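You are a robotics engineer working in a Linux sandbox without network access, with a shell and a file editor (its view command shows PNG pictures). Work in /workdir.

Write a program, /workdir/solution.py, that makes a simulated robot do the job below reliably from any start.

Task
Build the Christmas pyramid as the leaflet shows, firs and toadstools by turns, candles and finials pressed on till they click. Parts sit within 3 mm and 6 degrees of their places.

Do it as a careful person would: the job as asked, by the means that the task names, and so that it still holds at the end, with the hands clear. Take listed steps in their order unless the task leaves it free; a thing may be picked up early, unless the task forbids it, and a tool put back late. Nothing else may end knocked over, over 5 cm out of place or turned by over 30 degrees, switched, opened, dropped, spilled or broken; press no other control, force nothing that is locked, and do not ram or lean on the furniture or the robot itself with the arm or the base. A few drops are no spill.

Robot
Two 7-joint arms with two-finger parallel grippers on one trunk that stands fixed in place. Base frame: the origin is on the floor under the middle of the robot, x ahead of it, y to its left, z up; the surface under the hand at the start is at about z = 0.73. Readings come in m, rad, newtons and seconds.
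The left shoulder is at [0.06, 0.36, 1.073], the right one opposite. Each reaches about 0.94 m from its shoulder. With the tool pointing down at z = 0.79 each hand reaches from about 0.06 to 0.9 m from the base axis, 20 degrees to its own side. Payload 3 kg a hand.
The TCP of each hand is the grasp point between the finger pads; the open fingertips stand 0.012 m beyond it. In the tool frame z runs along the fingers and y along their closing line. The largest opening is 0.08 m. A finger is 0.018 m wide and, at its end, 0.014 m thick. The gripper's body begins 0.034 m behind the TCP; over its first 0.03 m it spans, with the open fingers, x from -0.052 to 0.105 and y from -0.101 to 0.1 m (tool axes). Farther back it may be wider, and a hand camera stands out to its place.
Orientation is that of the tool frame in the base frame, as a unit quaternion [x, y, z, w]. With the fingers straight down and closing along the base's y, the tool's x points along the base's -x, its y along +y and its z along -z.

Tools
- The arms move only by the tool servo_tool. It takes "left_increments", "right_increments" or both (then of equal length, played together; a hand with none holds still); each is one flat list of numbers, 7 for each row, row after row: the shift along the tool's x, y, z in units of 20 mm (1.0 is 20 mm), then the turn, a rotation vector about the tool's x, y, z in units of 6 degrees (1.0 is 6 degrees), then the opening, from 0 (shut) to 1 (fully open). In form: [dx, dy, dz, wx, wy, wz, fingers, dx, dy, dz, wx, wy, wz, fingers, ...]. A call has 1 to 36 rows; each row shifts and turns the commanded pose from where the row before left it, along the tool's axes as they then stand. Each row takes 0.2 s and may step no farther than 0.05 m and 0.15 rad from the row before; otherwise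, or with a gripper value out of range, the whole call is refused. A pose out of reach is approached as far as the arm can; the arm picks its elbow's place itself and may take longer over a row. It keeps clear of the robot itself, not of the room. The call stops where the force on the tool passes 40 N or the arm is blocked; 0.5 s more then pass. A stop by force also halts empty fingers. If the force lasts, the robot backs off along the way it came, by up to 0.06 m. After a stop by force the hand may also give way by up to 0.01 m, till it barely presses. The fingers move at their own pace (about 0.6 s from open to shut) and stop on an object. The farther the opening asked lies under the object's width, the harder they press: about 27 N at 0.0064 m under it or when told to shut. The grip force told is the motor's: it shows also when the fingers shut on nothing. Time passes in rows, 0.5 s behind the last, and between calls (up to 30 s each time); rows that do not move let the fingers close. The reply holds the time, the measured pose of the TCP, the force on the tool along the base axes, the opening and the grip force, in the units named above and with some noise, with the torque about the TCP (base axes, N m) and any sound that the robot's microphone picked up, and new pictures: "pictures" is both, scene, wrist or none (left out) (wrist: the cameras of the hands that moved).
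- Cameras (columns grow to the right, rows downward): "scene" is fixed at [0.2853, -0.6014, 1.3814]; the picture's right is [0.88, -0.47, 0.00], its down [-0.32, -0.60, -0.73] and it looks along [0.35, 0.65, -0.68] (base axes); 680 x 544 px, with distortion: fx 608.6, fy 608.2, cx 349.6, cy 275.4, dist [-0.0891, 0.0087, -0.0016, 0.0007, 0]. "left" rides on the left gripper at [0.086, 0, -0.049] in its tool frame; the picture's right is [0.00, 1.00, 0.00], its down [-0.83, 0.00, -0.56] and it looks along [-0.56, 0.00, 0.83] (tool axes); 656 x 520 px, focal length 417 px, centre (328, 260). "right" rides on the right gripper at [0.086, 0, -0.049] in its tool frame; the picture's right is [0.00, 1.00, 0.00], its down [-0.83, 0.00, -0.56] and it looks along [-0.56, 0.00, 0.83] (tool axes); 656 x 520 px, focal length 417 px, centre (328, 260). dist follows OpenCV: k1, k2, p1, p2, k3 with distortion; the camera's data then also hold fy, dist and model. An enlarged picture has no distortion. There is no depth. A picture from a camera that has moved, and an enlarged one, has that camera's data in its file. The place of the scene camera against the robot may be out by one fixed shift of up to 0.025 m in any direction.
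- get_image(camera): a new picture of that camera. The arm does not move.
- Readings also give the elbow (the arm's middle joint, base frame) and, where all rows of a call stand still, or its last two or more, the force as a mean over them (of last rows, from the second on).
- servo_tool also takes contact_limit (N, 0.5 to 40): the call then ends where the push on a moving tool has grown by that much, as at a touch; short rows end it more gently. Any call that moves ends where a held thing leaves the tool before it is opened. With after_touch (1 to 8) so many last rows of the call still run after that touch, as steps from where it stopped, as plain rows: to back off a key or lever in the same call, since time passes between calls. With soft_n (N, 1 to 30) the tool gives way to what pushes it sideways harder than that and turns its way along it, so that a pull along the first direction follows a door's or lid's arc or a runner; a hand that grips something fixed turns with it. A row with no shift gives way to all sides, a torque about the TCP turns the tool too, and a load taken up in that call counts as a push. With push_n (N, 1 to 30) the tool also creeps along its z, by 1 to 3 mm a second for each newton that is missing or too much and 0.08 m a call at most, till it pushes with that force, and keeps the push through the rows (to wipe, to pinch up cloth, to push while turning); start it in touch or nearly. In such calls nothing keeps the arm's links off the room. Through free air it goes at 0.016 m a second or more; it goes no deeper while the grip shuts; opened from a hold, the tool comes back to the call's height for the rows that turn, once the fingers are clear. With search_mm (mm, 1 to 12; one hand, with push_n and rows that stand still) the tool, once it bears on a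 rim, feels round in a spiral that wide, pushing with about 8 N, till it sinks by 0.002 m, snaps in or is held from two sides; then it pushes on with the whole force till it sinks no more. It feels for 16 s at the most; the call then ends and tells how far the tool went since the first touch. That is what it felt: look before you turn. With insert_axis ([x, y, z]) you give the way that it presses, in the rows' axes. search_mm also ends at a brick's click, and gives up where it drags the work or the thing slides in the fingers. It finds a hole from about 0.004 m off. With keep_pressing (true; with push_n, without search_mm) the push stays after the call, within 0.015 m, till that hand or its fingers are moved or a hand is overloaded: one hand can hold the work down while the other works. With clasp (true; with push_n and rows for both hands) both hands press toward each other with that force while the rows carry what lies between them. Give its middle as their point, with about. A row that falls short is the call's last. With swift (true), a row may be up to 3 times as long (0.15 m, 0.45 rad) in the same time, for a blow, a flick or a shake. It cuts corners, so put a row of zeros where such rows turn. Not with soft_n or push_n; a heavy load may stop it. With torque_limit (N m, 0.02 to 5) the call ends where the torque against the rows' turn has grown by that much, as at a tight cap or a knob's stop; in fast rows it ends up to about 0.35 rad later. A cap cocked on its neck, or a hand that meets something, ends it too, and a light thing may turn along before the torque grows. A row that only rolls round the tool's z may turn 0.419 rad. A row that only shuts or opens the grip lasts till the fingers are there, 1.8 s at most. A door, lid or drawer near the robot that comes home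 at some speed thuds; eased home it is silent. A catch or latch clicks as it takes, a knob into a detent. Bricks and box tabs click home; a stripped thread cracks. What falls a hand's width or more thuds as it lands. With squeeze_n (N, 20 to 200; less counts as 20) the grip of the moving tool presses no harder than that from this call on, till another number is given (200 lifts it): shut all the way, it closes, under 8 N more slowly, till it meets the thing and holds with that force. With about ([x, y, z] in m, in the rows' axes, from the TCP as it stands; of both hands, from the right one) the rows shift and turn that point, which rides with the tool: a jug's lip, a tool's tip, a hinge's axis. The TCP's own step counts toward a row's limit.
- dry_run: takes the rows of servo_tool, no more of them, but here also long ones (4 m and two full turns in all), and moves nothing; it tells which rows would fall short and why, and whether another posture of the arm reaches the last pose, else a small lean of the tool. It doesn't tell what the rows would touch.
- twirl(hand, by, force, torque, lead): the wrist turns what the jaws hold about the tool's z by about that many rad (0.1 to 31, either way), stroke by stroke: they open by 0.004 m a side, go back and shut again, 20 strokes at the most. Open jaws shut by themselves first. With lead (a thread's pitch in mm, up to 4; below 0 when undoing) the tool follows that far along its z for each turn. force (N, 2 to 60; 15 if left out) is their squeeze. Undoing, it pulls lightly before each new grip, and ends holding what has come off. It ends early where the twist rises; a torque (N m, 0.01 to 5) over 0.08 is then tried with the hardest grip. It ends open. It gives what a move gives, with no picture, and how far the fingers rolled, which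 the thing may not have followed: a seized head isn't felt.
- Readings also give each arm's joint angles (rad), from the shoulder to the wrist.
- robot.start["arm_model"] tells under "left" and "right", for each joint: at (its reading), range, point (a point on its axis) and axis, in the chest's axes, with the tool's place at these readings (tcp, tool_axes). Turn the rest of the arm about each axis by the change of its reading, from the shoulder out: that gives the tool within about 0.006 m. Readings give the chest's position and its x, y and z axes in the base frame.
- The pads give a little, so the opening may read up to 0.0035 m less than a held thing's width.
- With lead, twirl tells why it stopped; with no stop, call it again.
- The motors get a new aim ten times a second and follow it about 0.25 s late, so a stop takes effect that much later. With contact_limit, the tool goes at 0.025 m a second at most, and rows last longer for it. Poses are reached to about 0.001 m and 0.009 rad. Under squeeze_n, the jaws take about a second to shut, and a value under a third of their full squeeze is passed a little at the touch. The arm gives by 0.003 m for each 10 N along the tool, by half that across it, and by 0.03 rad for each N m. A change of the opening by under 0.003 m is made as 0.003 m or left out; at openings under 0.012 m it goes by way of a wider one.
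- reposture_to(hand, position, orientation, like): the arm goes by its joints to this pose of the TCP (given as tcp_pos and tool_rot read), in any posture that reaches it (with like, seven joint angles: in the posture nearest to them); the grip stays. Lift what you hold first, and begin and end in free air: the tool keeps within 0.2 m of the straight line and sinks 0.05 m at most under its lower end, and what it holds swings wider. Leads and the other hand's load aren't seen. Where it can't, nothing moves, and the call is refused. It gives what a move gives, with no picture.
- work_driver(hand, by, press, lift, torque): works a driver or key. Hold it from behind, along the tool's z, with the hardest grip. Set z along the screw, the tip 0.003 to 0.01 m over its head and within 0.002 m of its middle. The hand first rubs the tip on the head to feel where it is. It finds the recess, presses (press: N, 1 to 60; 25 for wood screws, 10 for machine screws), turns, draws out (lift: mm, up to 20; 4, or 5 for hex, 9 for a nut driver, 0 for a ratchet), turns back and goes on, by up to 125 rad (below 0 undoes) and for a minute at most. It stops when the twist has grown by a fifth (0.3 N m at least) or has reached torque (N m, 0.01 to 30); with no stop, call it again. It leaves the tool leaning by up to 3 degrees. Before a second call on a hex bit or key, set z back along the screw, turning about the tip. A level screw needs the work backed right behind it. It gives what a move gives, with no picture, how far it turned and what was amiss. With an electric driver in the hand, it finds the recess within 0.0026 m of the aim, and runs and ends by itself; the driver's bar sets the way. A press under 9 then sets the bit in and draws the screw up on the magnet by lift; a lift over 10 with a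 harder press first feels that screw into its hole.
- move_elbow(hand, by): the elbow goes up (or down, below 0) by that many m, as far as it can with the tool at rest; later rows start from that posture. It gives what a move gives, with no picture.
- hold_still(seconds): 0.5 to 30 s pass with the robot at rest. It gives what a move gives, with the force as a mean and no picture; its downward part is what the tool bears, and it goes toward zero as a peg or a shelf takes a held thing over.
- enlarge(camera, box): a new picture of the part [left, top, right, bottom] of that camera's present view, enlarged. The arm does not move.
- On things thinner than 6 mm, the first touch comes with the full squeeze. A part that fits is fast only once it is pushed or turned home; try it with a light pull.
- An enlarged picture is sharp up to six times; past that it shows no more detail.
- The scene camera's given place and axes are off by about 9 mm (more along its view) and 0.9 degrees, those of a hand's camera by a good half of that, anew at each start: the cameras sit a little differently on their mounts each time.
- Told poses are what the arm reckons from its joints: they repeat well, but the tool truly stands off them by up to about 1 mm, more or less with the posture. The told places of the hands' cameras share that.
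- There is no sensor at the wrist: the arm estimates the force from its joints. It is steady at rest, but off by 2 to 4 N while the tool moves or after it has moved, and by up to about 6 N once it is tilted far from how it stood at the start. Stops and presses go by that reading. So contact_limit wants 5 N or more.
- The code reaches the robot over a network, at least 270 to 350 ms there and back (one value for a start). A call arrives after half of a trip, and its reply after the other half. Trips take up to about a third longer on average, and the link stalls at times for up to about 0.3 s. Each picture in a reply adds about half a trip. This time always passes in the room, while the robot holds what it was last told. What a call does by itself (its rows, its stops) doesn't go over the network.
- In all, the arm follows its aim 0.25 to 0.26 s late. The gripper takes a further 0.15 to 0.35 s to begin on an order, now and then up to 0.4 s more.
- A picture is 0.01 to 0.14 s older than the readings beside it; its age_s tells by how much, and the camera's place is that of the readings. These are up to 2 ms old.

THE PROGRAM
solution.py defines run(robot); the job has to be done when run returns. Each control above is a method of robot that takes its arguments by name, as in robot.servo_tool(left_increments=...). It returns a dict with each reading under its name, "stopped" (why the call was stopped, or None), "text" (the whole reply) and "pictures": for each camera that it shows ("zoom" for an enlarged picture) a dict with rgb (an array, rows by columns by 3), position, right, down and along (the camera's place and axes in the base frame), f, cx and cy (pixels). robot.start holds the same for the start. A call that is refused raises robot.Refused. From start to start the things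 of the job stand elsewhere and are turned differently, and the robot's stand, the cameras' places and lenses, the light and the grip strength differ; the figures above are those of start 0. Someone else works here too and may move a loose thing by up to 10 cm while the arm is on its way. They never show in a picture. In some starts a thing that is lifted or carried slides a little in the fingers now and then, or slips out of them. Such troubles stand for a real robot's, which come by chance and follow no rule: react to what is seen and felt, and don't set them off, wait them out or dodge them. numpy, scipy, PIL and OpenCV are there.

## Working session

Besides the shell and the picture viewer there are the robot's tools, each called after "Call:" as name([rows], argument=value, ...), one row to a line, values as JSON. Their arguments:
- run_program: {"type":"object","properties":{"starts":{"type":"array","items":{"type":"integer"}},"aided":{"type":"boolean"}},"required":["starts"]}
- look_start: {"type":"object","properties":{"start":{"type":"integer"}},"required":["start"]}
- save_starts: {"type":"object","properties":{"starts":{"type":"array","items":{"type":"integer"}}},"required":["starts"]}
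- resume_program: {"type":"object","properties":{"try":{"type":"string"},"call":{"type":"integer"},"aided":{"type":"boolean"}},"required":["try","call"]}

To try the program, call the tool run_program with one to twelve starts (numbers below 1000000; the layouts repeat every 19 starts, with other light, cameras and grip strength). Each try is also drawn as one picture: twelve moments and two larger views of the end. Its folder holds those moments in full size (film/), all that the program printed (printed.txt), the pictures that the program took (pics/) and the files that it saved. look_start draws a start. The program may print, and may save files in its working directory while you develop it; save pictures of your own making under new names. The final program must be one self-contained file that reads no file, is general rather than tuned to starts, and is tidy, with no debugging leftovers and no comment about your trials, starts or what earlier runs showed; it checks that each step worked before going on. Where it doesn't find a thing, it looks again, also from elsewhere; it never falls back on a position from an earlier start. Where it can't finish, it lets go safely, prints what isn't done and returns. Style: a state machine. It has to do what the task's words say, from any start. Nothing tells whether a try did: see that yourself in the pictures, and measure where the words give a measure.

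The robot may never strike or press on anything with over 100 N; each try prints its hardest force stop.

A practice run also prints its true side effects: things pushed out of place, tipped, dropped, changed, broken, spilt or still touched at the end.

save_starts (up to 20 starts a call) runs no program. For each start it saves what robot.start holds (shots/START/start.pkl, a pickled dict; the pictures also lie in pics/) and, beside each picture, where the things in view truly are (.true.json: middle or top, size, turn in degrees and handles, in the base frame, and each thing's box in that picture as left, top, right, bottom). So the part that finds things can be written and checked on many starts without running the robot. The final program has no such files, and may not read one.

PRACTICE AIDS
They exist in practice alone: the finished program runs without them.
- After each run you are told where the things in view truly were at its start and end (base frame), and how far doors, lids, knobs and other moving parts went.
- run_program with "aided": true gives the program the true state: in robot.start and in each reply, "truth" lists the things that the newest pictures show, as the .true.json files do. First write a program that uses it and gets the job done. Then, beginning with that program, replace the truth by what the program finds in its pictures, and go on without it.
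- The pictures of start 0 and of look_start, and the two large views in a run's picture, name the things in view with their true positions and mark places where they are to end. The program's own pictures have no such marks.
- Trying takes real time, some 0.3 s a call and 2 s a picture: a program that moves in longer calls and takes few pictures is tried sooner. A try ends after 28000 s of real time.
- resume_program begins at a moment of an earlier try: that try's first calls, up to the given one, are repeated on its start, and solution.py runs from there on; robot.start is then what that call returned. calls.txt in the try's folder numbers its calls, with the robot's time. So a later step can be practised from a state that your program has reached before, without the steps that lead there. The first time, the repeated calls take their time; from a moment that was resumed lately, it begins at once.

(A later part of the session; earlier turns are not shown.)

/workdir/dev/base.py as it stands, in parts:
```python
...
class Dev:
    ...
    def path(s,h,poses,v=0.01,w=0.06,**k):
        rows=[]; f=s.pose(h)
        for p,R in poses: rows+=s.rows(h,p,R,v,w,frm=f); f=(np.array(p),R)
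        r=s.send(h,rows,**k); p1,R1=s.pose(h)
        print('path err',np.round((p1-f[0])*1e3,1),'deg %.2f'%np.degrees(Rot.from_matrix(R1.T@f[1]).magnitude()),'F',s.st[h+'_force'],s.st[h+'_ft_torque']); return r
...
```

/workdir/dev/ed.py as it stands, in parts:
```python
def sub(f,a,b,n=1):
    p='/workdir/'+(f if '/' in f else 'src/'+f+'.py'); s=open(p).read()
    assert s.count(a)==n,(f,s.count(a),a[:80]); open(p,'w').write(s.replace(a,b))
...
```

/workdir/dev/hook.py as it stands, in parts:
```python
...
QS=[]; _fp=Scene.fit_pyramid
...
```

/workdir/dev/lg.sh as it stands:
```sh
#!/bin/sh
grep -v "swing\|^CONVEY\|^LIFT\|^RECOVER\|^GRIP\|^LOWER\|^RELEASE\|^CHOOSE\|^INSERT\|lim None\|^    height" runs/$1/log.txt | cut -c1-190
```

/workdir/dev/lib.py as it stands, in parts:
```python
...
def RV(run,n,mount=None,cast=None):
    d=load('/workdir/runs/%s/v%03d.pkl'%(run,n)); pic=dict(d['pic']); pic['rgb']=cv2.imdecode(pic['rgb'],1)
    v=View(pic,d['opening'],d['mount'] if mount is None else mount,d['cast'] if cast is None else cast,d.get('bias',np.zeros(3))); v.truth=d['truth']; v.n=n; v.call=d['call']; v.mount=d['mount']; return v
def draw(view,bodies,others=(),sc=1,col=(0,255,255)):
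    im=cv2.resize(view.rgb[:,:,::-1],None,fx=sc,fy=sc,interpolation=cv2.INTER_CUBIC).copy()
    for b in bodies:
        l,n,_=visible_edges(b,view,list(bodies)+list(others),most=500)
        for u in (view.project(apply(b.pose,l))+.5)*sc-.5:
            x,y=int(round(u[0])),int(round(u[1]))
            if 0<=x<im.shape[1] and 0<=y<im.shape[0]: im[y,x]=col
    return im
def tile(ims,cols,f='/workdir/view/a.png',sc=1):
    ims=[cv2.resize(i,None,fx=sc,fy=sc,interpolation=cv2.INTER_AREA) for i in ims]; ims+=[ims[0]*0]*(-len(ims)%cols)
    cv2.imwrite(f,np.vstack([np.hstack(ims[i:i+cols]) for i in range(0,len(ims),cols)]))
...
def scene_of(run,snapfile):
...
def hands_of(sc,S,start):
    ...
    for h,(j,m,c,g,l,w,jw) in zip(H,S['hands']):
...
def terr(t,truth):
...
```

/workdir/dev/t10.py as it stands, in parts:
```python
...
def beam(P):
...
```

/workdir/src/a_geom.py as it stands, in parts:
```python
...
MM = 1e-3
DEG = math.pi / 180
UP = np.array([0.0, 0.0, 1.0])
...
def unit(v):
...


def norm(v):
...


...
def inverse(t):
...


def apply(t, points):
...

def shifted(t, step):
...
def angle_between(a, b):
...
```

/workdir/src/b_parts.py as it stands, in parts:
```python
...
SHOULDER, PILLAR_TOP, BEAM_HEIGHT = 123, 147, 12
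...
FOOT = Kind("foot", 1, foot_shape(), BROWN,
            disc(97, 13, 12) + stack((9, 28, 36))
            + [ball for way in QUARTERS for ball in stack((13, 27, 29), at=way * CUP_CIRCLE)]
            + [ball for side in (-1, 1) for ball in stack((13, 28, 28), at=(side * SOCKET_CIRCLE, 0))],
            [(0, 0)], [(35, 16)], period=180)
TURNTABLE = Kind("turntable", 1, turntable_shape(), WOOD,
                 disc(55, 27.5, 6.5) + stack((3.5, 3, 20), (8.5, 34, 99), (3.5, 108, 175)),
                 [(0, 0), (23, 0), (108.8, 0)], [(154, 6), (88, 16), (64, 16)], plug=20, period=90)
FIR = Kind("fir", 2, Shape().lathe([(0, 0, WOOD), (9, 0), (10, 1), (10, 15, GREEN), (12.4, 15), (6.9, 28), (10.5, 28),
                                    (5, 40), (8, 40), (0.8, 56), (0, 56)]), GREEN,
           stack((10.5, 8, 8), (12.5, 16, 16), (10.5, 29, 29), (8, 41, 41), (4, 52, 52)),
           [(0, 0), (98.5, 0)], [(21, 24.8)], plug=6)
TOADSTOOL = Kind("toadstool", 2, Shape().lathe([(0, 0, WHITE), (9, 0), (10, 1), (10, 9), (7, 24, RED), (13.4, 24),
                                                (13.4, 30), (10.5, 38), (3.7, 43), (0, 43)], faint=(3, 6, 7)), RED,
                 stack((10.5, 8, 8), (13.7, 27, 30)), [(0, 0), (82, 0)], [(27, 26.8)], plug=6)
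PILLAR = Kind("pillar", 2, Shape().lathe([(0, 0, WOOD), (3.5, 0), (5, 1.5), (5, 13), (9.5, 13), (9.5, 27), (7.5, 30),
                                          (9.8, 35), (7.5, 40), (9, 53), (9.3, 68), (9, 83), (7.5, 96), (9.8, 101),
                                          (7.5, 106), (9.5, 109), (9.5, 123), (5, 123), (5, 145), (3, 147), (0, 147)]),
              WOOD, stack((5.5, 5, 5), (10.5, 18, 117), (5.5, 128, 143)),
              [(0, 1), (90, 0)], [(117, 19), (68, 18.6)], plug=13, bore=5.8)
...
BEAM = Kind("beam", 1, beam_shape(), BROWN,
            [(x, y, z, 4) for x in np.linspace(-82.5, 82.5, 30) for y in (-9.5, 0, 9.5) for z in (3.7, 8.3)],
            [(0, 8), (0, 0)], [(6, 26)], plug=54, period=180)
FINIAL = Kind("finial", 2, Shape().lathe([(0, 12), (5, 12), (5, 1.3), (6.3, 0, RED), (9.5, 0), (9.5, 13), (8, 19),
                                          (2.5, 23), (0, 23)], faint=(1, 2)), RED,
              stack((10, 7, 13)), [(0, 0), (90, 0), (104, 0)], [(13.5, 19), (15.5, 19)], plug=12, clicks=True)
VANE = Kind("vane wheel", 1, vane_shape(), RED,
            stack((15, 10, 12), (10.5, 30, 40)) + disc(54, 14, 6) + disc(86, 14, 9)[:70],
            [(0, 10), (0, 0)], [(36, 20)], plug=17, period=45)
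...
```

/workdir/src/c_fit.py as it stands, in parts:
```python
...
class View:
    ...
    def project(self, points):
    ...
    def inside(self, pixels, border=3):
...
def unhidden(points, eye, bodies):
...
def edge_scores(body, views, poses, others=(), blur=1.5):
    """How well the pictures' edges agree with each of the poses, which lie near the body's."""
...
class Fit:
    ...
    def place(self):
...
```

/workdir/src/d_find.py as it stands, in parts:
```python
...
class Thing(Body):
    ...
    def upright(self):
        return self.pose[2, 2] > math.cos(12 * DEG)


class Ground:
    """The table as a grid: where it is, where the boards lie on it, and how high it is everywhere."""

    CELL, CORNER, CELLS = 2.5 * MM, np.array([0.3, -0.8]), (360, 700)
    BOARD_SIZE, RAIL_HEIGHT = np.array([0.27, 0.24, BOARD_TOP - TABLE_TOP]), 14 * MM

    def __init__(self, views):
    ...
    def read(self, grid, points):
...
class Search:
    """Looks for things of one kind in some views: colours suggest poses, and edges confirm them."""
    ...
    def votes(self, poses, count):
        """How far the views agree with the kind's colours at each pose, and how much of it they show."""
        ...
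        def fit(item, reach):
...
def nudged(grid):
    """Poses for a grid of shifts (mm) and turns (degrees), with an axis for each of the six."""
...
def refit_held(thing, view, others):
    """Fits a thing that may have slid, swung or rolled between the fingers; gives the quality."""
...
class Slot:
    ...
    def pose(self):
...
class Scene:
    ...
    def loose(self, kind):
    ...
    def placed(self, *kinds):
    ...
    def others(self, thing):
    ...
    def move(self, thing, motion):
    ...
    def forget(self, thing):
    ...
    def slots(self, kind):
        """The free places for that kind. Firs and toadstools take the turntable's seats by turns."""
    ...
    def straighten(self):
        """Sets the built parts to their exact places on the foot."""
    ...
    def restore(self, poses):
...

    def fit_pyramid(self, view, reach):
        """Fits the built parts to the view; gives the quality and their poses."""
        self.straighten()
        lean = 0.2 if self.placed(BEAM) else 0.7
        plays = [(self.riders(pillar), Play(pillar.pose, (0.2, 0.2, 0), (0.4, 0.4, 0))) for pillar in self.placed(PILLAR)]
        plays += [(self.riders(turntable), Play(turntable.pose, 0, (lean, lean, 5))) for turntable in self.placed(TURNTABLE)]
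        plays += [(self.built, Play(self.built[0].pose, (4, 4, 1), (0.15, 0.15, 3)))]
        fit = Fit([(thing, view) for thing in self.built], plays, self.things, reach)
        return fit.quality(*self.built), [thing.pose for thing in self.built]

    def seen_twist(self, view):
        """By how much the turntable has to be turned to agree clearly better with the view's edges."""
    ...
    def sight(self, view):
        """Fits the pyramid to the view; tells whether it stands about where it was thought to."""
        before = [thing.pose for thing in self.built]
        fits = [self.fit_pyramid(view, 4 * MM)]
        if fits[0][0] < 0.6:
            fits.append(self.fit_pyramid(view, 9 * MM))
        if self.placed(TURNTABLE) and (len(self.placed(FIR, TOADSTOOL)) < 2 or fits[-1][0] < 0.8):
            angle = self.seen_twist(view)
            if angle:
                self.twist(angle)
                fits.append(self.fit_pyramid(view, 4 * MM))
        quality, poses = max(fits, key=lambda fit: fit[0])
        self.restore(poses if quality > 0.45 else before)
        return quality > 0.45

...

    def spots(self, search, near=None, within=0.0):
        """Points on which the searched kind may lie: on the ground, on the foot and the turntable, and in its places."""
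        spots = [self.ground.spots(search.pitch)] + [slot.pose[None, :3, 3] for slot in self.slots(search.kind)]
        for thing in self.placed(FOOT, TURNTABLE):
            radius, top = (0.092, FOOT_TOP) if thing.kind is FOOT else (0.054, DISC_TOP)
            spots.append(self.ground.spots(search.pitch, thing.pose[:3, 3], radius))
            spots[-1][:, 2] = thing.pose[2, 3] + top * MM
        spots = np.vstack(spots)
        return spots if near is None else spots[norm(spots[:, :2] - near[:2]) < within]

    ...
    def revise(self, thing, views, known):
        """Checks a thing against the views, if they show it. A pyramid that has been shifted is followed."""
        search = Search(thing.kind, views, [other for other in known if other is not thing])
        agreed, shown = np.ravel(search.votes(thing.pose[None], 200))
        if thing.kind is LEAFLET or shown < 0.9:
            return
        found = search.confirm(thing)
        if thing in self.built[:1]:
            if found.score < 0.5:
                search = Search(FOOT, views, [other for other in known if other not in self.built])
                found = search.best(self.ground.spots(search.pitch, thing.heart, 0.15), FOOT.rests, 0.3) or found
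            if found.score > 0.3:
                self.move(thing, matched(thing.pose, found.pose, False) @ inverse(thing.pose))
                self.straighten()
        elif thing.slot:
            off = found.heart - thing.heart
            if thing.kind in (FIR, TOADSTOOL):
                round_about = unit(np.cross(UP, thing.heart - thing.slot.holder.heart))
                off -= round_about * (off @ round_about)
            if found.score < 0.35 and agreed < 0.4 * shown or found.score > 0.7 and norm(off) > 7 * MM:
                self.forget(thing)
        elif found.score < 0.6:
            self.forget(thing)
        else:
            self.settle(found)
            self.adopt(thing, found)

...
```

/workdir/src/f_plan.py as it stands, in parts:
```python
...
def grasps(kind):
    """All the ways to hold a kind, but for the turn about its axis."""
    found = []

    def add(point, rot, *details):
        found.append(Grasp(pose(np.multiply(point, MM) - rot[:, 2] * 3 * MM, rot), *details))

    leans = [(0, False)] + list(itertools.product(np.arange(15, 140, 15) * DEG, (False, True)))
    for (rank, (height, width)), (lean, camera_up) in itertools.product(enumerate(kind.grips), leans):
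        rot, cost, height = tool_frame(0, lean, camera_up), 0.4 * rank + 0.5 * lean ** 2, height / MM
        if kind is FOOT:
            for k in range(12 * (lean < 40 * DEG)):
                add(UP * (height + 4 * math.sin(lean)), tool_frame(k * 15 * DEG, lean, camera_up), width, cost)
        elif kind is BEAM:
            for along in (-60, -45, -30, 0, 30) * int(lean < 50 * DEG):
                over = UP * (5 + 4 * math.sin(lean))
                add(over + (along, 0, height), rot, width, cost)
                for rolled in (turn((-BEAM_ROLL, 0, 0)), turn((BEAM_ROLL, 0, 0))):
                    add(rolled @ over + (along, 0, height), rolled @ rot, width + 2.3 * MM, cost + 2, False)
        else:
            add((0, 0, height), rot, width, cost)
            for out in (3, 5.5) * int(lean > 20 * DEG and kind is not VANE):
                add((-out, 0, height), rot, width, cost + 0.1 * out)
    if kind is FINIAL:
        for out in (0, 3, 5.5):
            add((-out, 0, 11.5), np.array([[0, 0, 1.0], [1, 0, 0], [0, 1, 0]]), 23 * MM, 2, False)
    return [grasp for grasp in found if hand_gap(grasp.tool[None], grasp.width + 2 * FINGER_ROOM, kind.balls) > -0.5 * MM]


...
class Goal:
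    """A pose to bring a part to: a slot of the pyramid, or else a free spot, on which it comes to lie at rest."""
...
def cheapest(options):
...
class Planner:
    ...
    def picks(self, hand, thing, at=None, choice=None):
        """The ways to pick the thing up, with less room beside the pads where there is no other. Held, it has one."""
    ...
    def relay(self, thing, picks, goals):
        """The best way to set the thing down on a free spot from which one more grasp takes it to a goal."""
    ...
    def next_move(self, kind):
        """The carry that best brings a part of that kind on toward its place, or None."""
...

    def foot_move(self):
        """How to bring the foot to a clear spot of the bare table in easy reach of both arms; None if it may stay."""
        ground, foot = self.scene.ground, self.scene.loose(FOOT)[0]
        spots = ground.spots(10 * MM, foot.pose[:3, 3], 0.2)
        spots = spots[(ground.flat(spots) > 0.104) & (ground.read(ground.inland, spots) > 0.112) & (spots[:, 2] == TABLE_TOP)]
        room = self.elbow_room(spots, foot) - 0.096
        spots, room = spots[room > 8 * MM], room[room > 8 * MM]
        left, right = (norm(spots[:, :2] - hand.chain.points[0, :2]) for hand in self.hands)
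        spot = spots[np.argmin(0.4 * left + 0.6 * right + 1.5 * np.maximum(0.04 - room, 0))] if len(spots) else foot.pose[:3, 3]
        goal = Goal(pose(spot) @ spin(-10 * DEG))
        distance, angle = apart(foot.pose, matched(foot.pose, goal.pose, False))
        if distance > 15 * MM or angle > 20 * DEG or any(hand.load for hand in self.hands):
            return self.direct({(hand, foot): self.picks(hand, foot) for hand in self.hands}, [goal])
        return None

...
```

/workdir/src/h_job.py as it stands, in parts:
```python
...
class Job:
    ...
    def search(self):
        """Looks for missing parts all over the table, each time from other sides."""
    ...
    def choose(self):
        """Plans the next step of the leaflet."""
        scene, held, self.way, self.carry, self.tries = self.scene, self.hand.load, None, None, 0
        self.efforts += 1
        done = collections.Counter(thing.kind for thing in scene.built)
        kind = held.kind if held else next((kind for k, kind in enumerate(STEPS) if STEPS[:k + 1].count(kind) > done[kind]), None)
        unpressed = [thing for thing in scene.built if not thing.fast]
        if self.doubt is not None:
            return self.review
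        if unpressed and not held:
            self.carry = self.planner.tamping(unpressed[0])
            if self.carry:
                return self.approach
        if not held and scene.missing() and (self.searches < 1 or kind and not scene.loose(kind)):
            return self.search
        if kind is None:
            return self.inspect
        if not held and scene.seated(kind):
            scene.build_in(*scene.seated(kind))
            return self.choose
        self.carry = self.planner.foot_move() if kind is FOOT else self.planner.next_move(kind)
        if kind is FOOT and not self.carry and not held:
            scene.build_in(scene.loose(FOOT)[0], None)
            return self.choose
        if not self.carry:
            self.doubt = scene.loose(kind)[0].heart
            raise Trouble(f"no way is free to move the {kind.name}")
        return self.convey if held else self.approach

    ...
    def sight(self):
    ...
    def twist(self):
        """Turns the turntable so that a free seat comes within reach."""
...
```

```bash
cd /workdir && sh dev/lg.sh 018_start54 | grep -n "INSPECT" | head -2; sh dev/lg.sh 018_start54 | awk '/^INSPECT/{f=1} f{print; n++} n>60{exit}'
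```

```text
377:INSPECT t=644 call 257 view 94
INSPECT t=644 call 257 view 94
    confirm foot v[95, 96] score 0.51 moved [0.6 0.4 0.2] 
    confirm fir v[95, 96] score 0.85 moved [1.1 0.9 0.9] 
    confirm toadstool v[95, 96] score 0.23 moved [0.  1.7 0.3] 
    confirm fir v[95, 96] score 0.71 moved [-2.2 -1.2  0.8] 
    confirm toadstool v[95, 96] score 0.78 moved [ 0.6 -1.7  1.7] 
    confirm pillar v[95, 96] score 0.88 moved [-0.2 -0.7  1.2] 
    confirm candle v[95, 96] score 0.80 moved [-0.7 -0.5  0.6] 
    confirm candle v[95, 96] score 0.80 moved [-1.  -0.9  1.6] 
    confirm candle v[95, 96] score 0.66 moved [-0.8 -0.7  1.6] 
    confirm candle v[95, 96] score 0.74 moved [0.5 0.  4. ] 
    confirm vane wheel v[95, 96] score 0.87 moved [0.8 0.8 1.2] 
    forgot ['toadstool'] missing ['toadstool']
   cpu 2.4
SEARCH t=653 call 262 view 96
    confirm foot v[97, 98, 99, 100, 101, 102, 103, 104, 105, 106] score 0.47 moved [-0.2 -0.8  0.8] 
    confirm turntable v[97, 98, 99, 100, 101, 102, 103, 104, 105, 106] score 0.70 moved [0.1 0.1 1.2] 
    confirm fir v[97, 98, 99, 100, 101, 102, 103, 104, 105, 106] score 0.61 moved [-0.8 -0.8  0.8] 
    confirm pillar v[97, 98, 99, 100, 101, 102, 103, 104, 105, 106] score 0.80 moved [ 0.2 -0.1 -0.2] 
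    confirm pillar v[97, 98, 99, 100, 101, 102, 103, 104, 105, 106] score 0.86 moved [ 0.6 -0.8  0.6] 
    confirm candle v[97, 98, 99, 100, 101, 102, 103, 104, 105, 106] score 0.70 moved [0.5 0.1 1.9] 
    confirm candle v[97, 98, 99, 100, 101, 102, 103, 104, 105, 106] score 0.64 moved [-0.5 -1.3  1.5] 
    confirm candle v[97, 98, 99, 100, 101, 102, 103, 104, 105, 106] score 0.52 moved [-0.  -0.1 -0.3] 
    confirm candle v[97, 98, 99, 100, 101, 102, 103, 104, 105, 106] score 0.54 moved [ 0.8 -0.6 -1.2] 
    confirm vane wheel v[97, 98, 99, 100, 101, 102, 103, 104, 105, 106] score 0.77 moved [1.  0.8 1.3] 
    forgot [] missing []
     toadstool 0.55 [691.9   5.  778.5] axis [-8.7  2.9  3.9] err [ 13.2   0.3 -17.2] tilt 67/0 z0 52
   cpu 8.8
  TROUBLE no way is free to move the toadstool
REVIEW t=691 call 284 view 106
    confirm foot v[107, 108, 109] score 0.47 moved [ 0.3 -0.5  0.7] 
    confirm turntable v[107, 108, 109] score 0.78 moved [0.4 0.9 0.2] 
    confirm fir v[107, 108, 109] score 0.66 moved [ 0.9  1.5 -0.8] 
    confirm fir v[107, 108, 109] score 0.57 moved [-0.4  0.4  0.7] 
    confirm pillar v[107, 108, 109] score 0.87 moved [0.2 0.1 1.5] 
    confirm candle v[107, 108, 109] score 0.81 moved [-0.6 -0.2  2.1] 
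    confirm candle v[107, 108, 109] score 0.68 moved [-1.   0.2  0.5] 
    confirm candle v[107, 108, 109] score 0.70 moved [-0.3  0.1  1. ] 
    forgot [] missing []
     toadstool 0.55 [691.9   5.  778.5] axis [-8.7  2.9  3.9] err [ 13.2   0.3 -17.2] tilt 67/0 z0 52
   cpu 3.2
  TROUBLE no way is free to move the toadstool
REVIEW t=708 call 290 view 109
    confirm foot v[110, 111, 112] score 0.48 moved [0.2 0.2 0.8] 
    confirm turntable v[110, 111, 112] score 0.73 moved [0.  0.4 1.1] 
    confirm fir v[110, 111, 112] score 0.76 moved [ 2.3  1.8 -0.1] 
    confirm fir v[110, 111, 112] score 0.67 moved [-2.5 -0.6  1.1] 
    confirm pillar v[110, 111, 112] score 0.87 moved [ 0.3 -0.3  1.7] 
    confirm candle v[110, 111, 112] score 0.81 moved [-0.5 -0.6  1.3] 
    confirm candle v[110, 111, 112] score 0.74 moved [-0.2 -0.3  0.8] 
    confirm candle v[110, 111, 112] score 0.64 moved [-0.9 -0.1  0.1] 
    forgot [] missing []
     toadstool 0.55 [691.9   5.  778.5] axis [-8.7  2.9  3.9] err [ 13.2   0.3 -17.2] tilt 67/0 z0 52
   cpu 3.2
  TROUBLE no way is free to move the toadstool
REVIEW t=720 call 296 view 112
    confirm foot v[113, 114, 115] score 0.47 moved [-0.1 -0.   0.9] 
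    confirm turntable v[113, 114, 115] score 0.78 moved [0.4 0.4 0.4] 
    confirm fir v[113, 114, 115] score 0.74 moved [ 2.5  1.9 -0.4] 
    confirm fir v[113, 114, 115] score 0.56 moved [-2.  -0.5  0.7] 
    confirm pillar v[113, 114, 115] score 0.86 moved [ 0.3 -0.3  1.6] 
```

```bash
cd /workdir && for r in 49 52 56; do echo == $r; sh dev/lg.sh 018_start$r | grep -B9 -A10 "TROUBLE.*not home" | cut -c1-170; done
```

```text
== 49
    lag [ 0.1  0.  -0.3] off [ 0.2 -1.4 52.9]
   #100 servo l rows 10 lim 8 -> z 88.5 F [-0.3, -1.0, 3.3] open 25.7  
    refit v46 q 0.81 [-0.2 -0.2  0.2] [0.4 0.2 1. ] err [ 0.8 -0.1 -0.6] tilt 1/3 z0 61
    sight v46 True q 0.86 [-0.1  0.6  0.1] err [-0.5 -0.4 -1.5] tilt 1/0 z0 0 tt lean [ 2.4 -6. ] yaw 125
    lag [-0.3 -0.3  0.1] off [ 1.  -0.4  9.3]
   #101 servo l rows 7 lim 8 -> z 78.3 F [-2.0, -0.1, 4.1] open 25.7  
CHECK t=264 call 103 view 47
    sight v47 True q 0.86 [-0.1 -0.5 -0.3] err [-0.5 -1.  -1.8] tilt 1/0 z0 0 tt lean [-0.1  6.1] yaw 125
    refit v47 q 0.75 [ 4.9  3.1 -8.6] [0.7 4.6 2.3] err [0.9 0.2 6.4] tilt 5/2 z0 50
  TROUBLE the toadstool is not home: 8.0 mm and 5.2 degrees off
REVIEW t=264 call 103 view 47
    confirm foot v[48, 49, 50] score 0.46 moved [0.8 0.4 2.2] 
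    confirm turntable v[48, 49, 50] score 0.79 moved [ 0.2  1.3 -0.2] 
    confirm fir v[48, 49, 50] score 0.63 moved [-0.3  1.4 -0.2] 
    confirm toadstool v[48, 49, 50] score 0.75 moved [-0.4  1.9  2. ] 
    confirm fir v[48, 49, 50] score 0.56 moved [-0.7  2.   0.3] 
    confirm beam v[48, 49, 50] score 0.97 moved [ 1.3  0.9 -1.7] 
    confirm pillar v[48, 49, 50] score 0.93 moved [-0.7  0.2  0.6] potted
    confirm pillar v[48, 49, 50] score 0.88 moved [-0.4  1.8  0.8] potted
    confirm toadstool v[48, 49, 50] score 0.72 moved [ 0.  -1.7 -5.5] 
== 52
    lag [-0.6 -0.   0.1] off [ 0.7  1.6 70.8]
   #87 servo l rows 13 lim 8 -> z 83.4 F [-1.2, 2.6, -1.7] open 21.6  
    refit v43 q 0.92 [ 0.1 -0.  -0. ] [-0.   0.1 -0. ] err [ 0.8  0.2 -1.4] tilt 0/0 z0 63
    sight v43 True q 0.63 [0.3 0.3 0.1] err [ 0.6 -0.1 -1.5] tilt 0/0 z0 0 tt lean [-8.5 -1.5] yaw 163
    lag [ 0.3 -0.2 -0.3] off [ 0.7 -1.1  9.6]
   #88 servo l rows 7 lim 8 -> z 72.9 F [-0.7, 3.0, -1.4] open 21.6  
CHECK t=235 call 90 view 44
    sight v44 True q 0.61 [-0.1  0.   0.6] err [ 0.4 -0.1 -0.9] tilt 0/0 z0 0 tt lean [-0.2  0.3] yaw 161
    refit v44 q 0.73 [ 2.   6.3 -2.7] [1.4 0.3 2. ] err [0.7 0.5 1.9] tilt 2/2 z0 52
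  TROUBLE the fir is not home: 4.1 mm and 2.3 degrees off
REVIEW t=235 call 90 view 44
    confirm foot v[45, 46, 47] score 0.47 moved [ 0.4 -0.1  1.3] 
    confirm turntable v[45, 46, 47] score 0.87 moved [-0.4  0.8 -0.5] 
    confirm fir v[45, 46, 47] score 0.66 moved [-0.3  0.   0.9] 
    confirm toadstool v[45, 46, 47] score 0.81 moved [-3.2 -0.  -0.1] 
    confirm beam v[45, 46, 47] score 0.97 moved [ 0.9 -0.3 -0.5] 
    confirm pillar v[45, 46, 47] score 0.94 moved [-0.3  1.9  0.5] potted
    confirm pillar v[45, 46, 47] score 0.90 moved [-0.4  2.   1. ] potted
    confirm candle v[45, 46, 47] score 0.57 moved [-0.8  2.2  1.1] potted
    confirm fir v[45, 46, 47] score 0.71 moved [-0.3 -0.9 -0.8] 
== 56
   #85 servo l rows 2 lim 8 -> z 84.2 F [1.2, -2.0, 3.0] open 22.0  
    refit v43 q 0.94 [ 0.1  0.  -0. ] [-0.   0.  -0.1] err [ 0.7 -1.3 -0.5] tilt 0/0 z0 63
    sight v43 True q 0.71 [ 0.   0.  -0.1] err [ 0.3 -1.6 -0. ] tilt 0/0 z0 0 tt lean [6.3 0.9] yaw -85
    lag [-0.4 -0.3  0.8] off [ 0.1 -0.5  9.7]
   cpu 2.4
   #86 servo l rows 7 lim 8 -> z 73.2 F [0.1, -1.2, 3.9] open 22.0  
CHECK t=234 call 88 view 44
    sight v44 True q 0.58 [-0.2 -0.1  0.6] err [ 0.1 -1.8  0.6] tilt 0/0 z0 0 tt lean [-1.6  1.6] yaw -81
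    refit v44 q 0.76 [-1.7 -4.9 -4.3] [ 0.1  1.6 -1.4] err [ 0.3 -1.4  1. ] tilt 2/2 z0 51
  TROUBLE the fir is not home: 3.5 mm and 2.1 degrees off
REVIEW t=234 call 88 view 44
    confirm foot v[45, 46, 47] score 0.46 moved [-0.2  1.1  0. ] 
    confirm turntable v[45, 46, 47] score 0.80 moved [1.2 1.1 0.2] 
    confirm fir v[45, 46, 47] score 0.63 moved [-0.   0.3  0. ] 
    confirm toadstool v[45, 46, 47] score 0.62 moved [2.3 0.  0.2] 
    confirm beam v[45, 46, 47] score 0.97 moved [ 0.2  0.  -1.1] 
    confirm pillar v[45, 46, 47] score 0.92 moved [-0.   1.1  0.7] potted
    confirm pillar v[45, 46, 47] score 0.86 moved [-0.2  0.9  0.7] potted
    confirm toadstool v[45, 46, 47] score 0.95 moved [-0.2 -0.7  0.3] 
    confirm fir v[45, 46, 47] score 0.69 moved [ 0.1  0.4 -0.1] 
```

```bash
cd /workdir && export OMP_NUM_THREADS=1 && python3 - <<'E'
exec(open('/workdir/dev/lib.py').read())
run='018_start54'
sc,S=scene_of(run,'s257_inspect')
vs=[RV(run,n) for n in (95,96)]
ims=[]
for v in vs:
    im=draw(v,sc.placed(FIR,TOADSTOOL,VANE),sc.things,sc=2); u=(v.project(sc.built[0].pose[:3,3]+UP*0.09)*2).astype(int); ims.append(im[max(0,u[1]-330):max(0,u[1]-330)+620,u[0]-320:u[0]+320])
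tile(ims,2)
for t in sc.placed(FIR,TOADSTOOL):
    s=Search(t.kind,vs,sc.others(t)); print(t.kind.name,s.votes(t.pose[None],200),terr(t,vs[0].truth))
E
```

```text
fir (array([1.2]), array([1.9])) err [1.1 1.2 0.6] tilt 1/0
toadstool (array([0.2]), array([1.])) err [1.  1.1 0.4] tilt 1/0
fir (array([0.7]), array([1.3])) err [1.  1.2 0.2] tilt 1/0
toadstool (array([1.2]), array([1.9])) err [1.  1.  0.4] tilt 1/0
```

View /workdir/view/a.png

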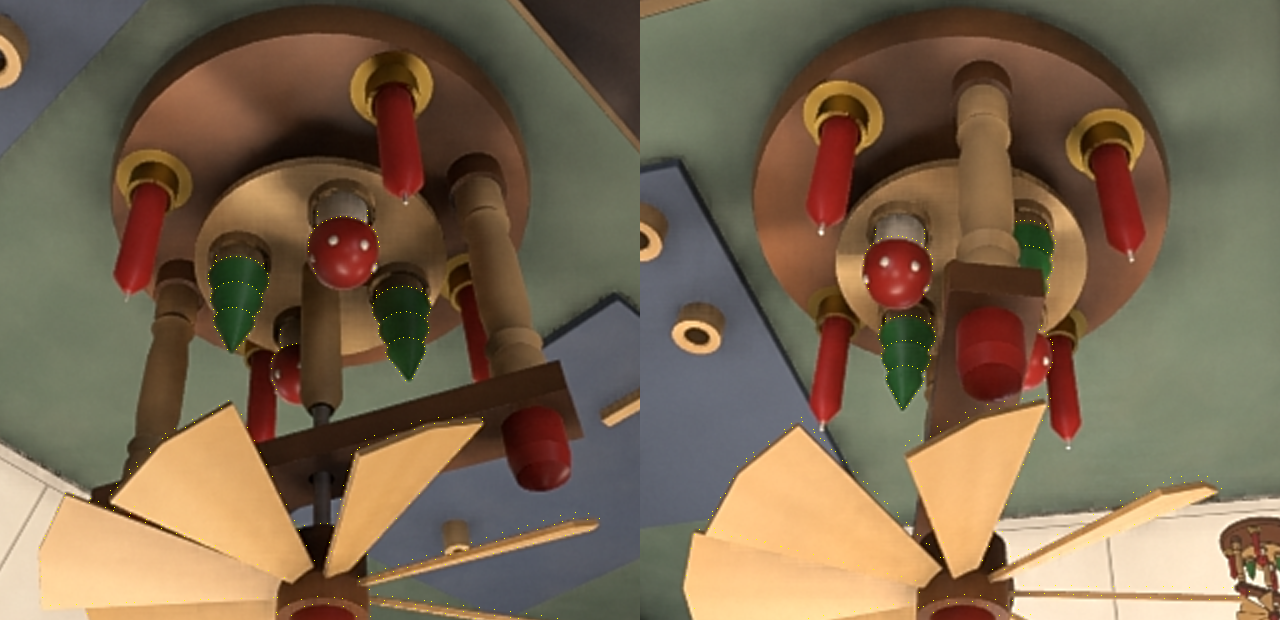

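```bash
cd /workdir && export OMP_NUM_THREADS=1 OPENBLAS_NUM_THREADS=1 && cat dev/ed.py && cat > dev/t53.py <<'E'
exec(open('/workdir/dev/lib.py').read())
import os
res=[]
for r in sys.argv[1:]:
  for f in sorted(glob.glob('/workdir/runs/%s/s*_check.pkl'%r)+glob.glob('/workdir/runs/%s/s*_insert.pkl'%r)):
    sc,S=scene_of(r,os.path.basename(f)[:-4])
    if not sc.placed(TURNTABLE) or sc.placed(BEAM): continue
    v=RV(r,S['view']); t0=time.time(); QS=[]
    fp=sc.fit_pyramid
    def f2(*a):
        x=fp(*a); QS.append(x[0]); return x
    sc.fit_pyramid=f2
    sc.sight(v); tt=sc.placed(TURNTABLE)[0]; tr=[x for x in v.truth if 'turntable' in x['name']][0]; ft=[x for x in v.truth if 'foot' in x['name']][0]
    e=(apply(tt.pose,TURNTABLE.middle)-sc.built[0].pose[:3,3]-(np.array(tr['centre'])-ft['centre']))[:2]*1e3
    res.append((max(QS),norm(e),time.time()-t0))
    if max(QS)<0.75 or norm(e)>2: print(r,os.path.basename(f),len(sc.built),'q',np.round(np.array(QS)*100),'lean',tt.pose[:2,2]*178,'true tilt',tr['tilt'],'err',e)
res=np.array(res); print(len(res),'mean q %.3f err %.2f p95 %.2f time %.2f'%(res[:,0].mean(),res[:,1].mean(),np.percentile(res[:,1],95),res[:,2].mean()))
E
python3 dev/t53.py 018_start49 018_start52 018_start56 018_start55
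```

```text
def sub(f,a,b,n=1):
    p='/workdir/'+(f if '/' in f else 'src/'+f+'.py'); s=open(p).read()
    assert s.count(a)==n,(f,s.count(a),a[:80]); open(p,'w').write(s.replace(a,b))
def between(f,a,b,new):
    p='/workdir/'+(f if '/' in f else 'src/'+f+'.py'); s=open(p).read(); assert s.count(a)==1,(f,s.count(a),a); i=s.index(a); j=s.index(b,i+1) if b else len(s)
    open(p,'w').write(s[:i]+new+s[j:])
018_start49 s087_insert.pkl 4 q [74.] lean [-4.1 -1.5] true tilt 2 err [0.1 2.3]
018_start52 s087_insert.pkl 4 q [64.] lean [-8.4 -1.5] true tilt 2 err [-1.1 -0.7]
018_start52 s090_check.pkl 4 q [54. 60. 60.] lean [-0.3  0.2] true tilt 2 err [ 1.8 -1.9]
018_start52 s133_insert.pkl 5 q [68.] lean [-3.4  4.4] true tilt 2 err [0.3 0.2]
018_start52 s145_insert.pkl 6 q [74.] lean [ 0.6 -3.9] true tilt 2 err [-1.7  0.2]
018_start56 s085_insert.pkl 4 q [71.] lean [6.2 0.8] true tilt 2 err [ 1.  -0.4]
018_start56 s088_check.pkl 4 q [58. 59.] lean [-1.7  3. ] true tilt 2 err [-0.8 -1.4]
018_start55 s092_check.pkl 4 q [72.] lean [-5.1 -2.7] true tilt 2 err [ 0.4 -2.4]
91 mean q 0.865 err 0.72 p95 1.64 time 0.24
```

```bash
cd /workdir && export OMP_NUM_THREADS=1 OPENBLAS_NUM_THREADS=1 && python3 - <<'E'
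exec(open('dev/ed.py').read())
sub('d_find','''        self.straighten()
        lean = 0.2 if self.placed(BEAM) else 0.7
''','''        self.straighten()
        lean = 0.2 if self.placed(BEAM) else 0.7
        if self.placed(TURNTABLE) and not self.placed(BEAM):
            self.follow_lean(view)
''')
sub('d_find','''    def fit_pyramid(self, view, reach):''','''    def follow_lean(self, view):
        """Tips the turntable in its bearing to where the view shows it."""
        turntable = self.placed(TURNTABLE)[0]
        leans = turntable.pose @ nudged(np.mgrid[:1, :1, :1, -3:3.1:0.75, -3:3.1:0.75, :1])
        scores = edge_scores(turntable, [view], leans, self.things) - norm(leans[:, :2, 2])
        self.move(turntable, leans[np.argmax(scores)] @ inverse(turntable.pose))

    def fit_pyramid(self, view, reach):''')
E
python3 dev/t53.py 018_start49 018_start52 018_start56 018_start55
```

```text
018_start52 s087_insert.pkl 4 q [74.] lean [-8.9  0.4] true tilt 2 err [-1.4  0.2]
018_start52 s133_insert.pkl 5 q [74.] lean [-3.6  5.2] true tilt 2 err [0.3 0.6]
018_start55 s112_insert.pkl 5 q [53. 54.] lean [11.2  5.6] true tilt 2 err [5.6 4.8]
91 mean q 0.876 err 0.71 p95 1.44 time 0.25
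```

```bash
cd /workdir && export OMP_NUM_THREADS=1 OPENBLAS_NUM_THREADS=1 && python3 - <<'E'
exec(open('dev/ed.py').read())
sub('d_find','''        if self.placed(TURNTABLE) and not self.placed(BEAM):
            self.follow_lean(view)
''','''        if leaning:
            self.follow_lean(view)
''')
sub('d_find','def fit_pyramid(self, view, reach):','def fit_pyramid(self, view, reach, leaning=False):')
sub('d_find','-3:3.1:0.75, -3:3.1:0.75','-2.4:2.5:0.6, -2.4:2.5:0.6')
sub('d_find','''        if self.placed(TURNTABLE) and (len(self.placed(FIR, TOADSTOOL)) < 2 or fits[-1][0] < 0.8):
            angle = self.seen_twist(view)
            if angle:
                self.twist(angle)
                fits.append(self.fit_pyramid(view, 4 * MM))
''','''        wobbly = bool(self.placed(TURNTABLE)) and not self.placed(BEAM)
        if wobbly and fits[-1][0] < 0.88:
            fits.append(self.fit_pyramid(view, 4 * MM, True))
        self.restore(max(fits, key=lambda fit: fit[0])[1])
        if self.placed(TURNTABLE) and (len(self.placed(FIR, TOADSTOOL)) < 2 or max(fit[0] for fit in fits) < 0.8):
            angle = self.seen_twist(view)
            if angle:
                self.twist(angle)
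                fits.append(self.fit_pyramid(view, 4 * MM, wobbly))
''')
E
python3 dev/t53.py 018_start49 018_start52 018_start56 018_start55; python3 dev/t53.py 018_start48 018_start54 016_start38 016_start40 016_start42 016_start43 016_start44 016_start47
```

```text
018_start52 s087_insert.pkl 4 q [64. 74.] lean [-8.9  0.4] true tilt 2 err [-1.4  0.2]
018_start52 s133_insert.pkl 5 q [68. 74.] lean [-3.6  5.2] true tilt 2 err [0.3 0.6]
91 mean q 0.881 err 0.64 p95 1.39 time 0.33
016_start40 s105_insert.pkl 4 q [0. 0. 0.] lean [-2.7  1.9] true tilt 2 err [-1.3 -2.1]
016_start40 s108_check.pkl 4 q [0. 0. 0.] lean [-2.7  1.9] true tilt 2 err [-1.3 -2.1]
016_start40 s167_insert.pkl 5 q [0. 0. 0.] lean [0. 0.] true tilt 2 err [3. 1.]
016_start40 s170_check.pkl 5 q [0. 0. 0.] lean [0. 0.] true tilt 2 err [3. 1.]
163 mean q 0.869 err 0.73 p95 1.59 time 0.28
```

```bash
cd /workdir && export OMP_NUM_THREADS=1 OPENBLAS_NUM_THREADS=1 && python3 - <<'E'
exec(open('dev/ed.py').read())
sub('d_find','''        return self.pose[2, 2] > math.cos(12 * DEG)

''','''        return self.pose[2, 2] > math.cos(12 * DEG)

    def exposure(self, view, others):
        """The share of its side toward the camera that the view shows."""
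        points, normals = apply(self.pose, self.kind.skin[:200, :3]), self.kind.skin[:200, 3:6] @ self.pose[:3, :3].T
        points = points[np.sum(normals * (view.eye - points), 1) > 0]
        return np.mean(unhidden(points, view.eye, others + view.screens) & view.inside(view.project(points)))

''')
sub('d_find','''        elif thing.slot:
            off = found.heart - thing.heart
''','''        elif thing.slot:
            off = found.heart - thing.heart
''')
sub('d_find','''            if found.score < 0.35 and agreed < 0.4 * shown or found.score > 0.7 and norm(off) > 7 * MM:
                self.forget(thing)
''','''            gone = found.score < 0.35 and agreed < 0.4 * shown or found.score > 0.7 and norm(off) > 7 * MM
            if gone and max(thing.exposure(view, search.known) for view in views) > 0.55:
                self.forget(thing)
''')
sub('d_find','''    def spots(self, search, near=None, within=0.0):
        """Points on which''','''    def brinking(self):
        """The finials that lie so near the edge of a board that a jolt would roll them off it."""
        def on_board(thing, step):
            return self.ground.read(self.ground.boards, thing.heart + unit(np.cross(UP, thing.pose[:3, 2])) * step)

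        return [thing for thing in self.loose(FINIAL) if not thing.upright and on_board(thing, 0)
                and not (on_board(thing, 11 * MM) and on_board(thing, -11 * MM))]

    def spots(self, search, near=None, within=0.0):
        """Points on which''')
sub('f_plan','''    def foot_move(self):''','''    def rescue(self):
        """How to set a part that may roll off its board down on a safe spot, or None."""
        return cheapest(self.relay(thing, {(hand, thing): self.picks(hand, thing) for hand in self.hands}, [])
                        for thing in self.scene.brinking() if sum(thing.failures.values()) < 1.5)

    def foot_move(self):''')
sub('h_job','''        self.carry = self.planner.foot_move() if kind is FOOT else self.planner.next_move(kind)
''','''        if kind is FOOT:
            self.carry = self.planner.foot_move()
        else:
            early = not held and not scene.placed(PILLAR)
            self.carry = early and self.planner.rescue() or self.planner.next_move(kind)
''')
E
cat > dev/t54.py <<'E'
exec(open('/workdir/dev/lib.py').read())
run='018_start54'
sc,S=scene_of(run,'s257_inspect')
vs=[RV(run,n) for n in (95,96)]
for t in sc.built: print(t.kind.name,np.round([100*t.exposure(v,sc.others(t)) for v in vs]))
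for run in ('018_start48','018_start54','016_start44'):
    sc,S=scene_of(run,'s032_choose'); H,P=hands_of(sc,S,int(run[-2:])); t0=time.time(); c=P.rescue(); print(run,[t.heart*1e3 for t in sc.brinking()],time.time()-t0)
    if c: print(c.pick.hand.name,c.cost,c.pick.cost,c.place.cost,c.goal.pose[:3,3]*1e3,c.goal.pose[:3,2],'tilts %.0f/%.0f'%(angle_between(-UP,c.pick.tool[:3,2])/DEG,angle_between(-UP,c.place.tool[:3,2])/DEG),c.pick.grasp.firm,c.pick.opening)
E
python3 dev/t54.py
```

```text
foot [48. 49.]
turntable [67. 30.]
fir [95. 91.]
toadstool [43. 26.]
fir [95. 39.]
toadstool [92. 92.]
pillar [64. 12.]
pillar [73. 75.]
candle [81. 83.]
candle [80. 81.]
candle [45. 83.]
candle [66. 67.]
beam [28. 16.]
finial [5. 3.]
finial [100. 100.]
vane wheel [100. 100.]
018_start48 [array([ 622.4, -199.6,  748.8])] 1.4729552268981934
right 23.74995518697071 1.348025849338518 1.2826700409534524 [ 682.5 -297.5  739.5] [-0.7 -0.7  0. ] tilts 25/0 False 0.035
018_start54 [] 0.0007140636444091797Traceback (most recent call last):
  File "/workdir/dev/t54.py", line 7, in <module>
    sc,S=scene_of(run,'s032_choose'); H,P=hands_of(sc,S,int(run[-2:])); t0=time.time(); c=P.rescue(); print(run,[t.heart*1e3 for t in sc.brinking()],time.time()-t0)
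         ~~~~~~~~^^^^^^^^^^^^^^^^^^^
  File "<string>", line 23, in scene_of
IndexError: list index out of range
```

```bash
cd /workdir && export OMP_NUM_THREADS=1 OPENBLAS_NUM_THREADS=1 && python3 - <<'E'
exec(open('dev/ed.py').read())
sub('f_plan','''        return cheapest(self.relay(thing, {(hand, thing): self.picks(hand, thing) for hand in self.hands}, [])
''','''        goals = [Goal(shifted(slot.pose, UP * (SHOULDER + BEAM_HEIGHT) * MM)) for slot in self.scene.slots(PILLAR)]
        return cheapest(self.relay(thing, {(hand, thing): self.picks(hand, thing) for hand in self.hands}, goals)
''')
E
sed -i "s/for run in ('018_start48','018_start54','016_start44')/for run in ('018_start48',)/" dev/t54.py; python3 dev/t54.py | tail -2; sh dev/lg.sh 018_start49 | grep -B12 -A3 "TROUBLE.*come to rest" | cut -c1-170;  sh dev/lg.sh 018_start52 | grep -B4 -A8 "TROUBLE.*lies" | cut -c1-170
```

```text
018_start48 [array([ 622.4, -199.6,  748.8])] 3.944734811782837
right 6.173235640023954 1.348025849338518 1.2826700409534524 [ 682.5 -297.5  739.5] [-0.7 -0.7  0. ] tilts 25/0 False 0.035
   #209 servo l rows 3 lim 8 -> z 222.0 F [-0.5, -1.6, 0.7] open 25.4  
    refit v79 q 0.91 [-0. -0.  0.] [ 0. -0.  0.] err [-0.9 -1.  -0.4] tilt 0/1 z0 206
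    sight v79 True q 0.85 [ 0.1 -0.2  0.1] err [0.2 0.2 0. ] tilt 0/0 z0 0 tt lean [-1.4 -4.9] yaw 126
    lag [ 0.1  0.1 -0.5] off [-3.8  1.1 58.7]
   #210 servo l rows 3 lim 8 -> z 222.2 F [-2.2, 1.6, 0.1] open 25.4  
    refit v80 q 0.88 [ 0.  0. -0.] [0.1 0.  0. ] err [-0.5 -0.  -0.7] tilt 0/1 z0 206
    sight v80 True q 0.84 [ 0.1  0.2 -0.5] err [ 0.2  0.5 -0.5] tilt 0/0 z0 0 tt lean [-4.2  1. ] yaw 124
    lag [ 0.1 -0.3 -1. ] off [-1.2 -4.5 58.8]
   #211 servo l rows 3 lim 8 -> z 221.4 F [-1.4, 0.5, 0.2] open 25.4  
    refit v81 q 0.90 [-0.  0.  0.] [ 0.2 -0.   0. ] err [-0.8  0.1 -0. ] tilt 1/1 z0 206
    sight v81 True q 0.85 [-0.1  0.1  0.4] err [ 0.1  0.5 -0.1] tilt 0/0 z0 0 tt lean [-1.1 -4.9] yaw 126
    lag [-0.1  0.3 -0.1] off [-3.6  1.1 58.1]
  TROUBLE the beam does not come to rest over its place
  plan beam left cost 0.1 twist 0 slot tilts 15/16 up at [60.7 -0.2 15.5] open 25
AIM t=522 call 213 view 81
    refit v82 q 0.87 [-0. -0.  0.] [-0.1  0.  -0. ] err [-1.2 -0.4 -0.3] tilt 0/1 z0 227
   cpu 7.3
  plan turntable right cost 0.8 twist 45 spot tilts 0/0 low at [  0.   0. 157.] open 18
APPROACH t=287 call 120 view 57
    sight v58 True q 0.84 [-0.2  0.2 -0.6] err [ 0.3 -0.6 -0.6] tilt 0/0 z0 0 tt lean [-3.7  5.3] yaw 164
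  TROUBLE the turntable lies 6 mm and 2 degrees off
  plan toadstool left cost 1.8 twist 0 slot tilts 15/15 up at [-0.8  0.  29.9] open 39
APPROACH t=298 call 122 view 58
    confirm toadstool v[59] score 0.94 moved [ 0.3 -0.9 -0.9] 
   toadstool err [ 1.4 -0.7 -0.4] tilt 0/0 z0 10
   #127 servo l rows 12 lim 8 -> z 38.9 F [-0.4, 0.5, 0.4] open 38.4  
AIM t=320 call 131 view 59
    refit v60 q 0.95 [0.1 0.  0. ] [0.  0.1 0. ] err [ 1.7 -1.2 -0.9] tilt 0/0 z0 103
    sight v60 True q 0.75 [ 1.  -0.3 -0.2] err [ 1.3 -0.9 -0.8] tilt 0/0 z0 0 tt lean [-4.6  3.7] yaw 164
```

```bash
cd /workdir && export OMP_NUM_THREADS=1 OPENBLAS_NUM_THREADS=1 && python3 - <<'E'
exec(open('/workdir/dev/lib.py').read())
run='018_start49'
for n in range(75,86):
    v=RV(run,n); print(n,v.call,[(x['centre'],x['tilt'],x['yaw']) for x in v.truth if 'turntable' in x['name'] or 'beam' in x['name']])
E
sh dev/lg.sh 018_start49 | grep -B22 -A22 "TROUBLE.*come to rest" | cut -c1-170 | grep -v refit | sed -n '1,8p;17,40p'
```

```text
75 198 [([0.69, 0.131, 0.843], 0, 35.0), ([0.648, 0.414, 0.754], 0, -90.0)]
76 201 [([0.69, 0.131, 0.843], 0, 35.0), ([0.648, 0.414, 0.754], 0, -90.0)]
77 207 [([0.69, 0.131, 0.843], 0, 35.0), ([0.691, 0.132, 0.963], 1, 172.0)]
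78 208 [([0.69, 0.131, 0.843], 0, 35.0), ([0.689, 0.127, 0.942], 0, 171.0)]
79 209 [([0.69, 0.131, 0.843], 0, 35.0), ([0.687, 0.133, 0.943], 1, 171.0)]
80 210 [([0.69, 0.131, 0.843], 0, 35.0), ([0.689, 0.127, 0.943], 1, 171.0)]
81 211 [([0.69, 0.131, 0.843], 0, 35.0), ([0.687, 0.132, 0.942], 1, 171.0)]
82 214 [([0.69, 0.131, 0.843], 0, 35.0), ([0.692, 0.132, 0.963], 1, 171.0)]
83 215 [([0.69, 0.131, 0.843], 0, 35.0), ([0.689, 0.128, 0.942], 1, 171.0)]
84 216 [([0.69, 0.131, 0.843], 0, 35.0), ([0.687, 0.132, 0.942], 1, 171.0)]
85 217 [([0.69, 0.131, 0.843], 0, 35.0), ([0.691, 0.132, 0.913], 1, 171.0)]
   beam err [ 0.6 -0.9  0.4] tilt 1/0 z0 18
   #202 servo l rows 18 lim 8 -> z 32.5 F [0.6, 0.6, 1.6] open 37.9  
AIM t=509 call 206 view 76
    sight v77 True q 0.87 [-0.1  0.6 -0.4] err [ 0.2  0.4 -0.1] tilt 0/0 z0 0 tt lean [-1.8 -4.9] yaw 125
    lag [ 0.5  0.2 -0.6] off [ 0.5  0.2 78.7]
   #208 servo l rows 5 lim 8 -> z 221.7 F [-0.7, 0.3, 0.7] open 25.4  
    sight v78 True q 0.85 [-0.1 -0.  -0. ] err [ 0.1  0.4 -0.1] tilt 0/0 z0 0 tt lean [-4.   0.7] yaw 124
    lag [ 0.  -0.1 -0.3] off [-1.2 -4.8 58. ]
    lag [-0.1  0.3 -0.1] off [-3.6  1.1 58.1]
  TROUBLE the beam does not come to rest over its place
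  plan beam left cost 0.1 twist 0 slot tilts 15/16 up at [60.7 -0.2 15.5] open 25
AIM t=522 call 213 view 81
    sight v82 True q 0.87 [ 0.2  0.  -0.3] err [ 0.3  0.6 -0.4] tilt 0/0 z0 0 tt lean [-2.4 -3.3] yaw 126
    lag [-0.2 -0.3 -0.2] off [ 1.2  0.2 79.1]
   #215 servo l rows 5 lim 8 -> z 221.0 F [0.3, -0.5, 0.0] open 25.4  
    sight v83 True q 0.84 [-0.2 -0.2  0. ] err [ 0.1  0.4 -0.4] tilt 0/0 z0 0 tt lean [-3.6  0.6] yaw 124
    lag [-0.5  0.3  0.2] off [-1.5 -3.6 57.8]
   #216 servo l rows 2 lim 8 -> z 221.6 F [0.3, -0.8, 0.0] open 25.4  
    sight v84 True q 0.84 [-0.  -0.1 -0. ] err [ 0.2  0.3 -0.4] tilt 0/0 z0 0 tt lean [-3.2  1.1] yaw 124
    lag [-0.3 -0.1 -0.6] off [-3.   0.6 58.3]
   #217 servo l rows 7 lim 8 -> z 192.1 F [0.5, 0.7, 0.1] open 25.4  
    sight v85 True q 0.83 [-0.2 -0.5  0.2] err [ 0.1 -0.1 -0.2] tilt 0/0 z0 0 tt lean [0.5 0.5] yaw 126
    lag [-0.4  0.1 -1.1] off [ 0.2 -0.  28.5]
   cpu 2.0
   #218 servo l rows 13 lim 8 -> z 163.0 F [-0.5, 1.3, 1.8] open 25.4  
CHECK t=540 call 220 view 86
    sight v86 True q 0.85 [0.1 0.4 0.3] err [0.1 0.2 0.1] tilt 0/0 z0 0 tt lean [-0.7 -0.4] yaw 125
```

```bash
cd /workdir && export OMP_NUM_THREADS=1 OPENBLAS_NUM_THREADS=1 && ls runs/018_start49 | grep "s2[01]" | tr '\n' ' '; python3 - <<'E'
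exec(open('/workdir/dev/lib.py').read())
run='018_start49'
ims=[]
for n in (77,78):
    sc,S=scene_of(run,'s206_aim'); v=RV(run,n); beam=sc.loose(BEAM)[0]; beam.pose=v.tool@S['hands'][0][3]; refit_held(beam,v,sc.others(beam))
    sc.sight(v); tt=sc.placed(TURNTABLE)[0]; print(tt.pose[:2,2]*178)
    im=draw(v,[tt,beam],sc.things,sc=3); u=(v.project(apply(tt.pose,UP*0.1))*3).astype(int); ims.append(im[max(0,u[1]-380):max(0,u[1]-380)+760,u[0]-320:u[0]+320])
tile(ims,2)
E
```

```text
s201_lower.pkl s202_grip.pkl s203_lift.pkl s204_convey.pkl s206_aim.pkl s211_recover.pkl s212_choose.pkl s212_convey.pkl s213_aim.pkl s217_insert.pkl s218_release.pkl [-1.9 -4.9]
[-4.3  0.8]
```

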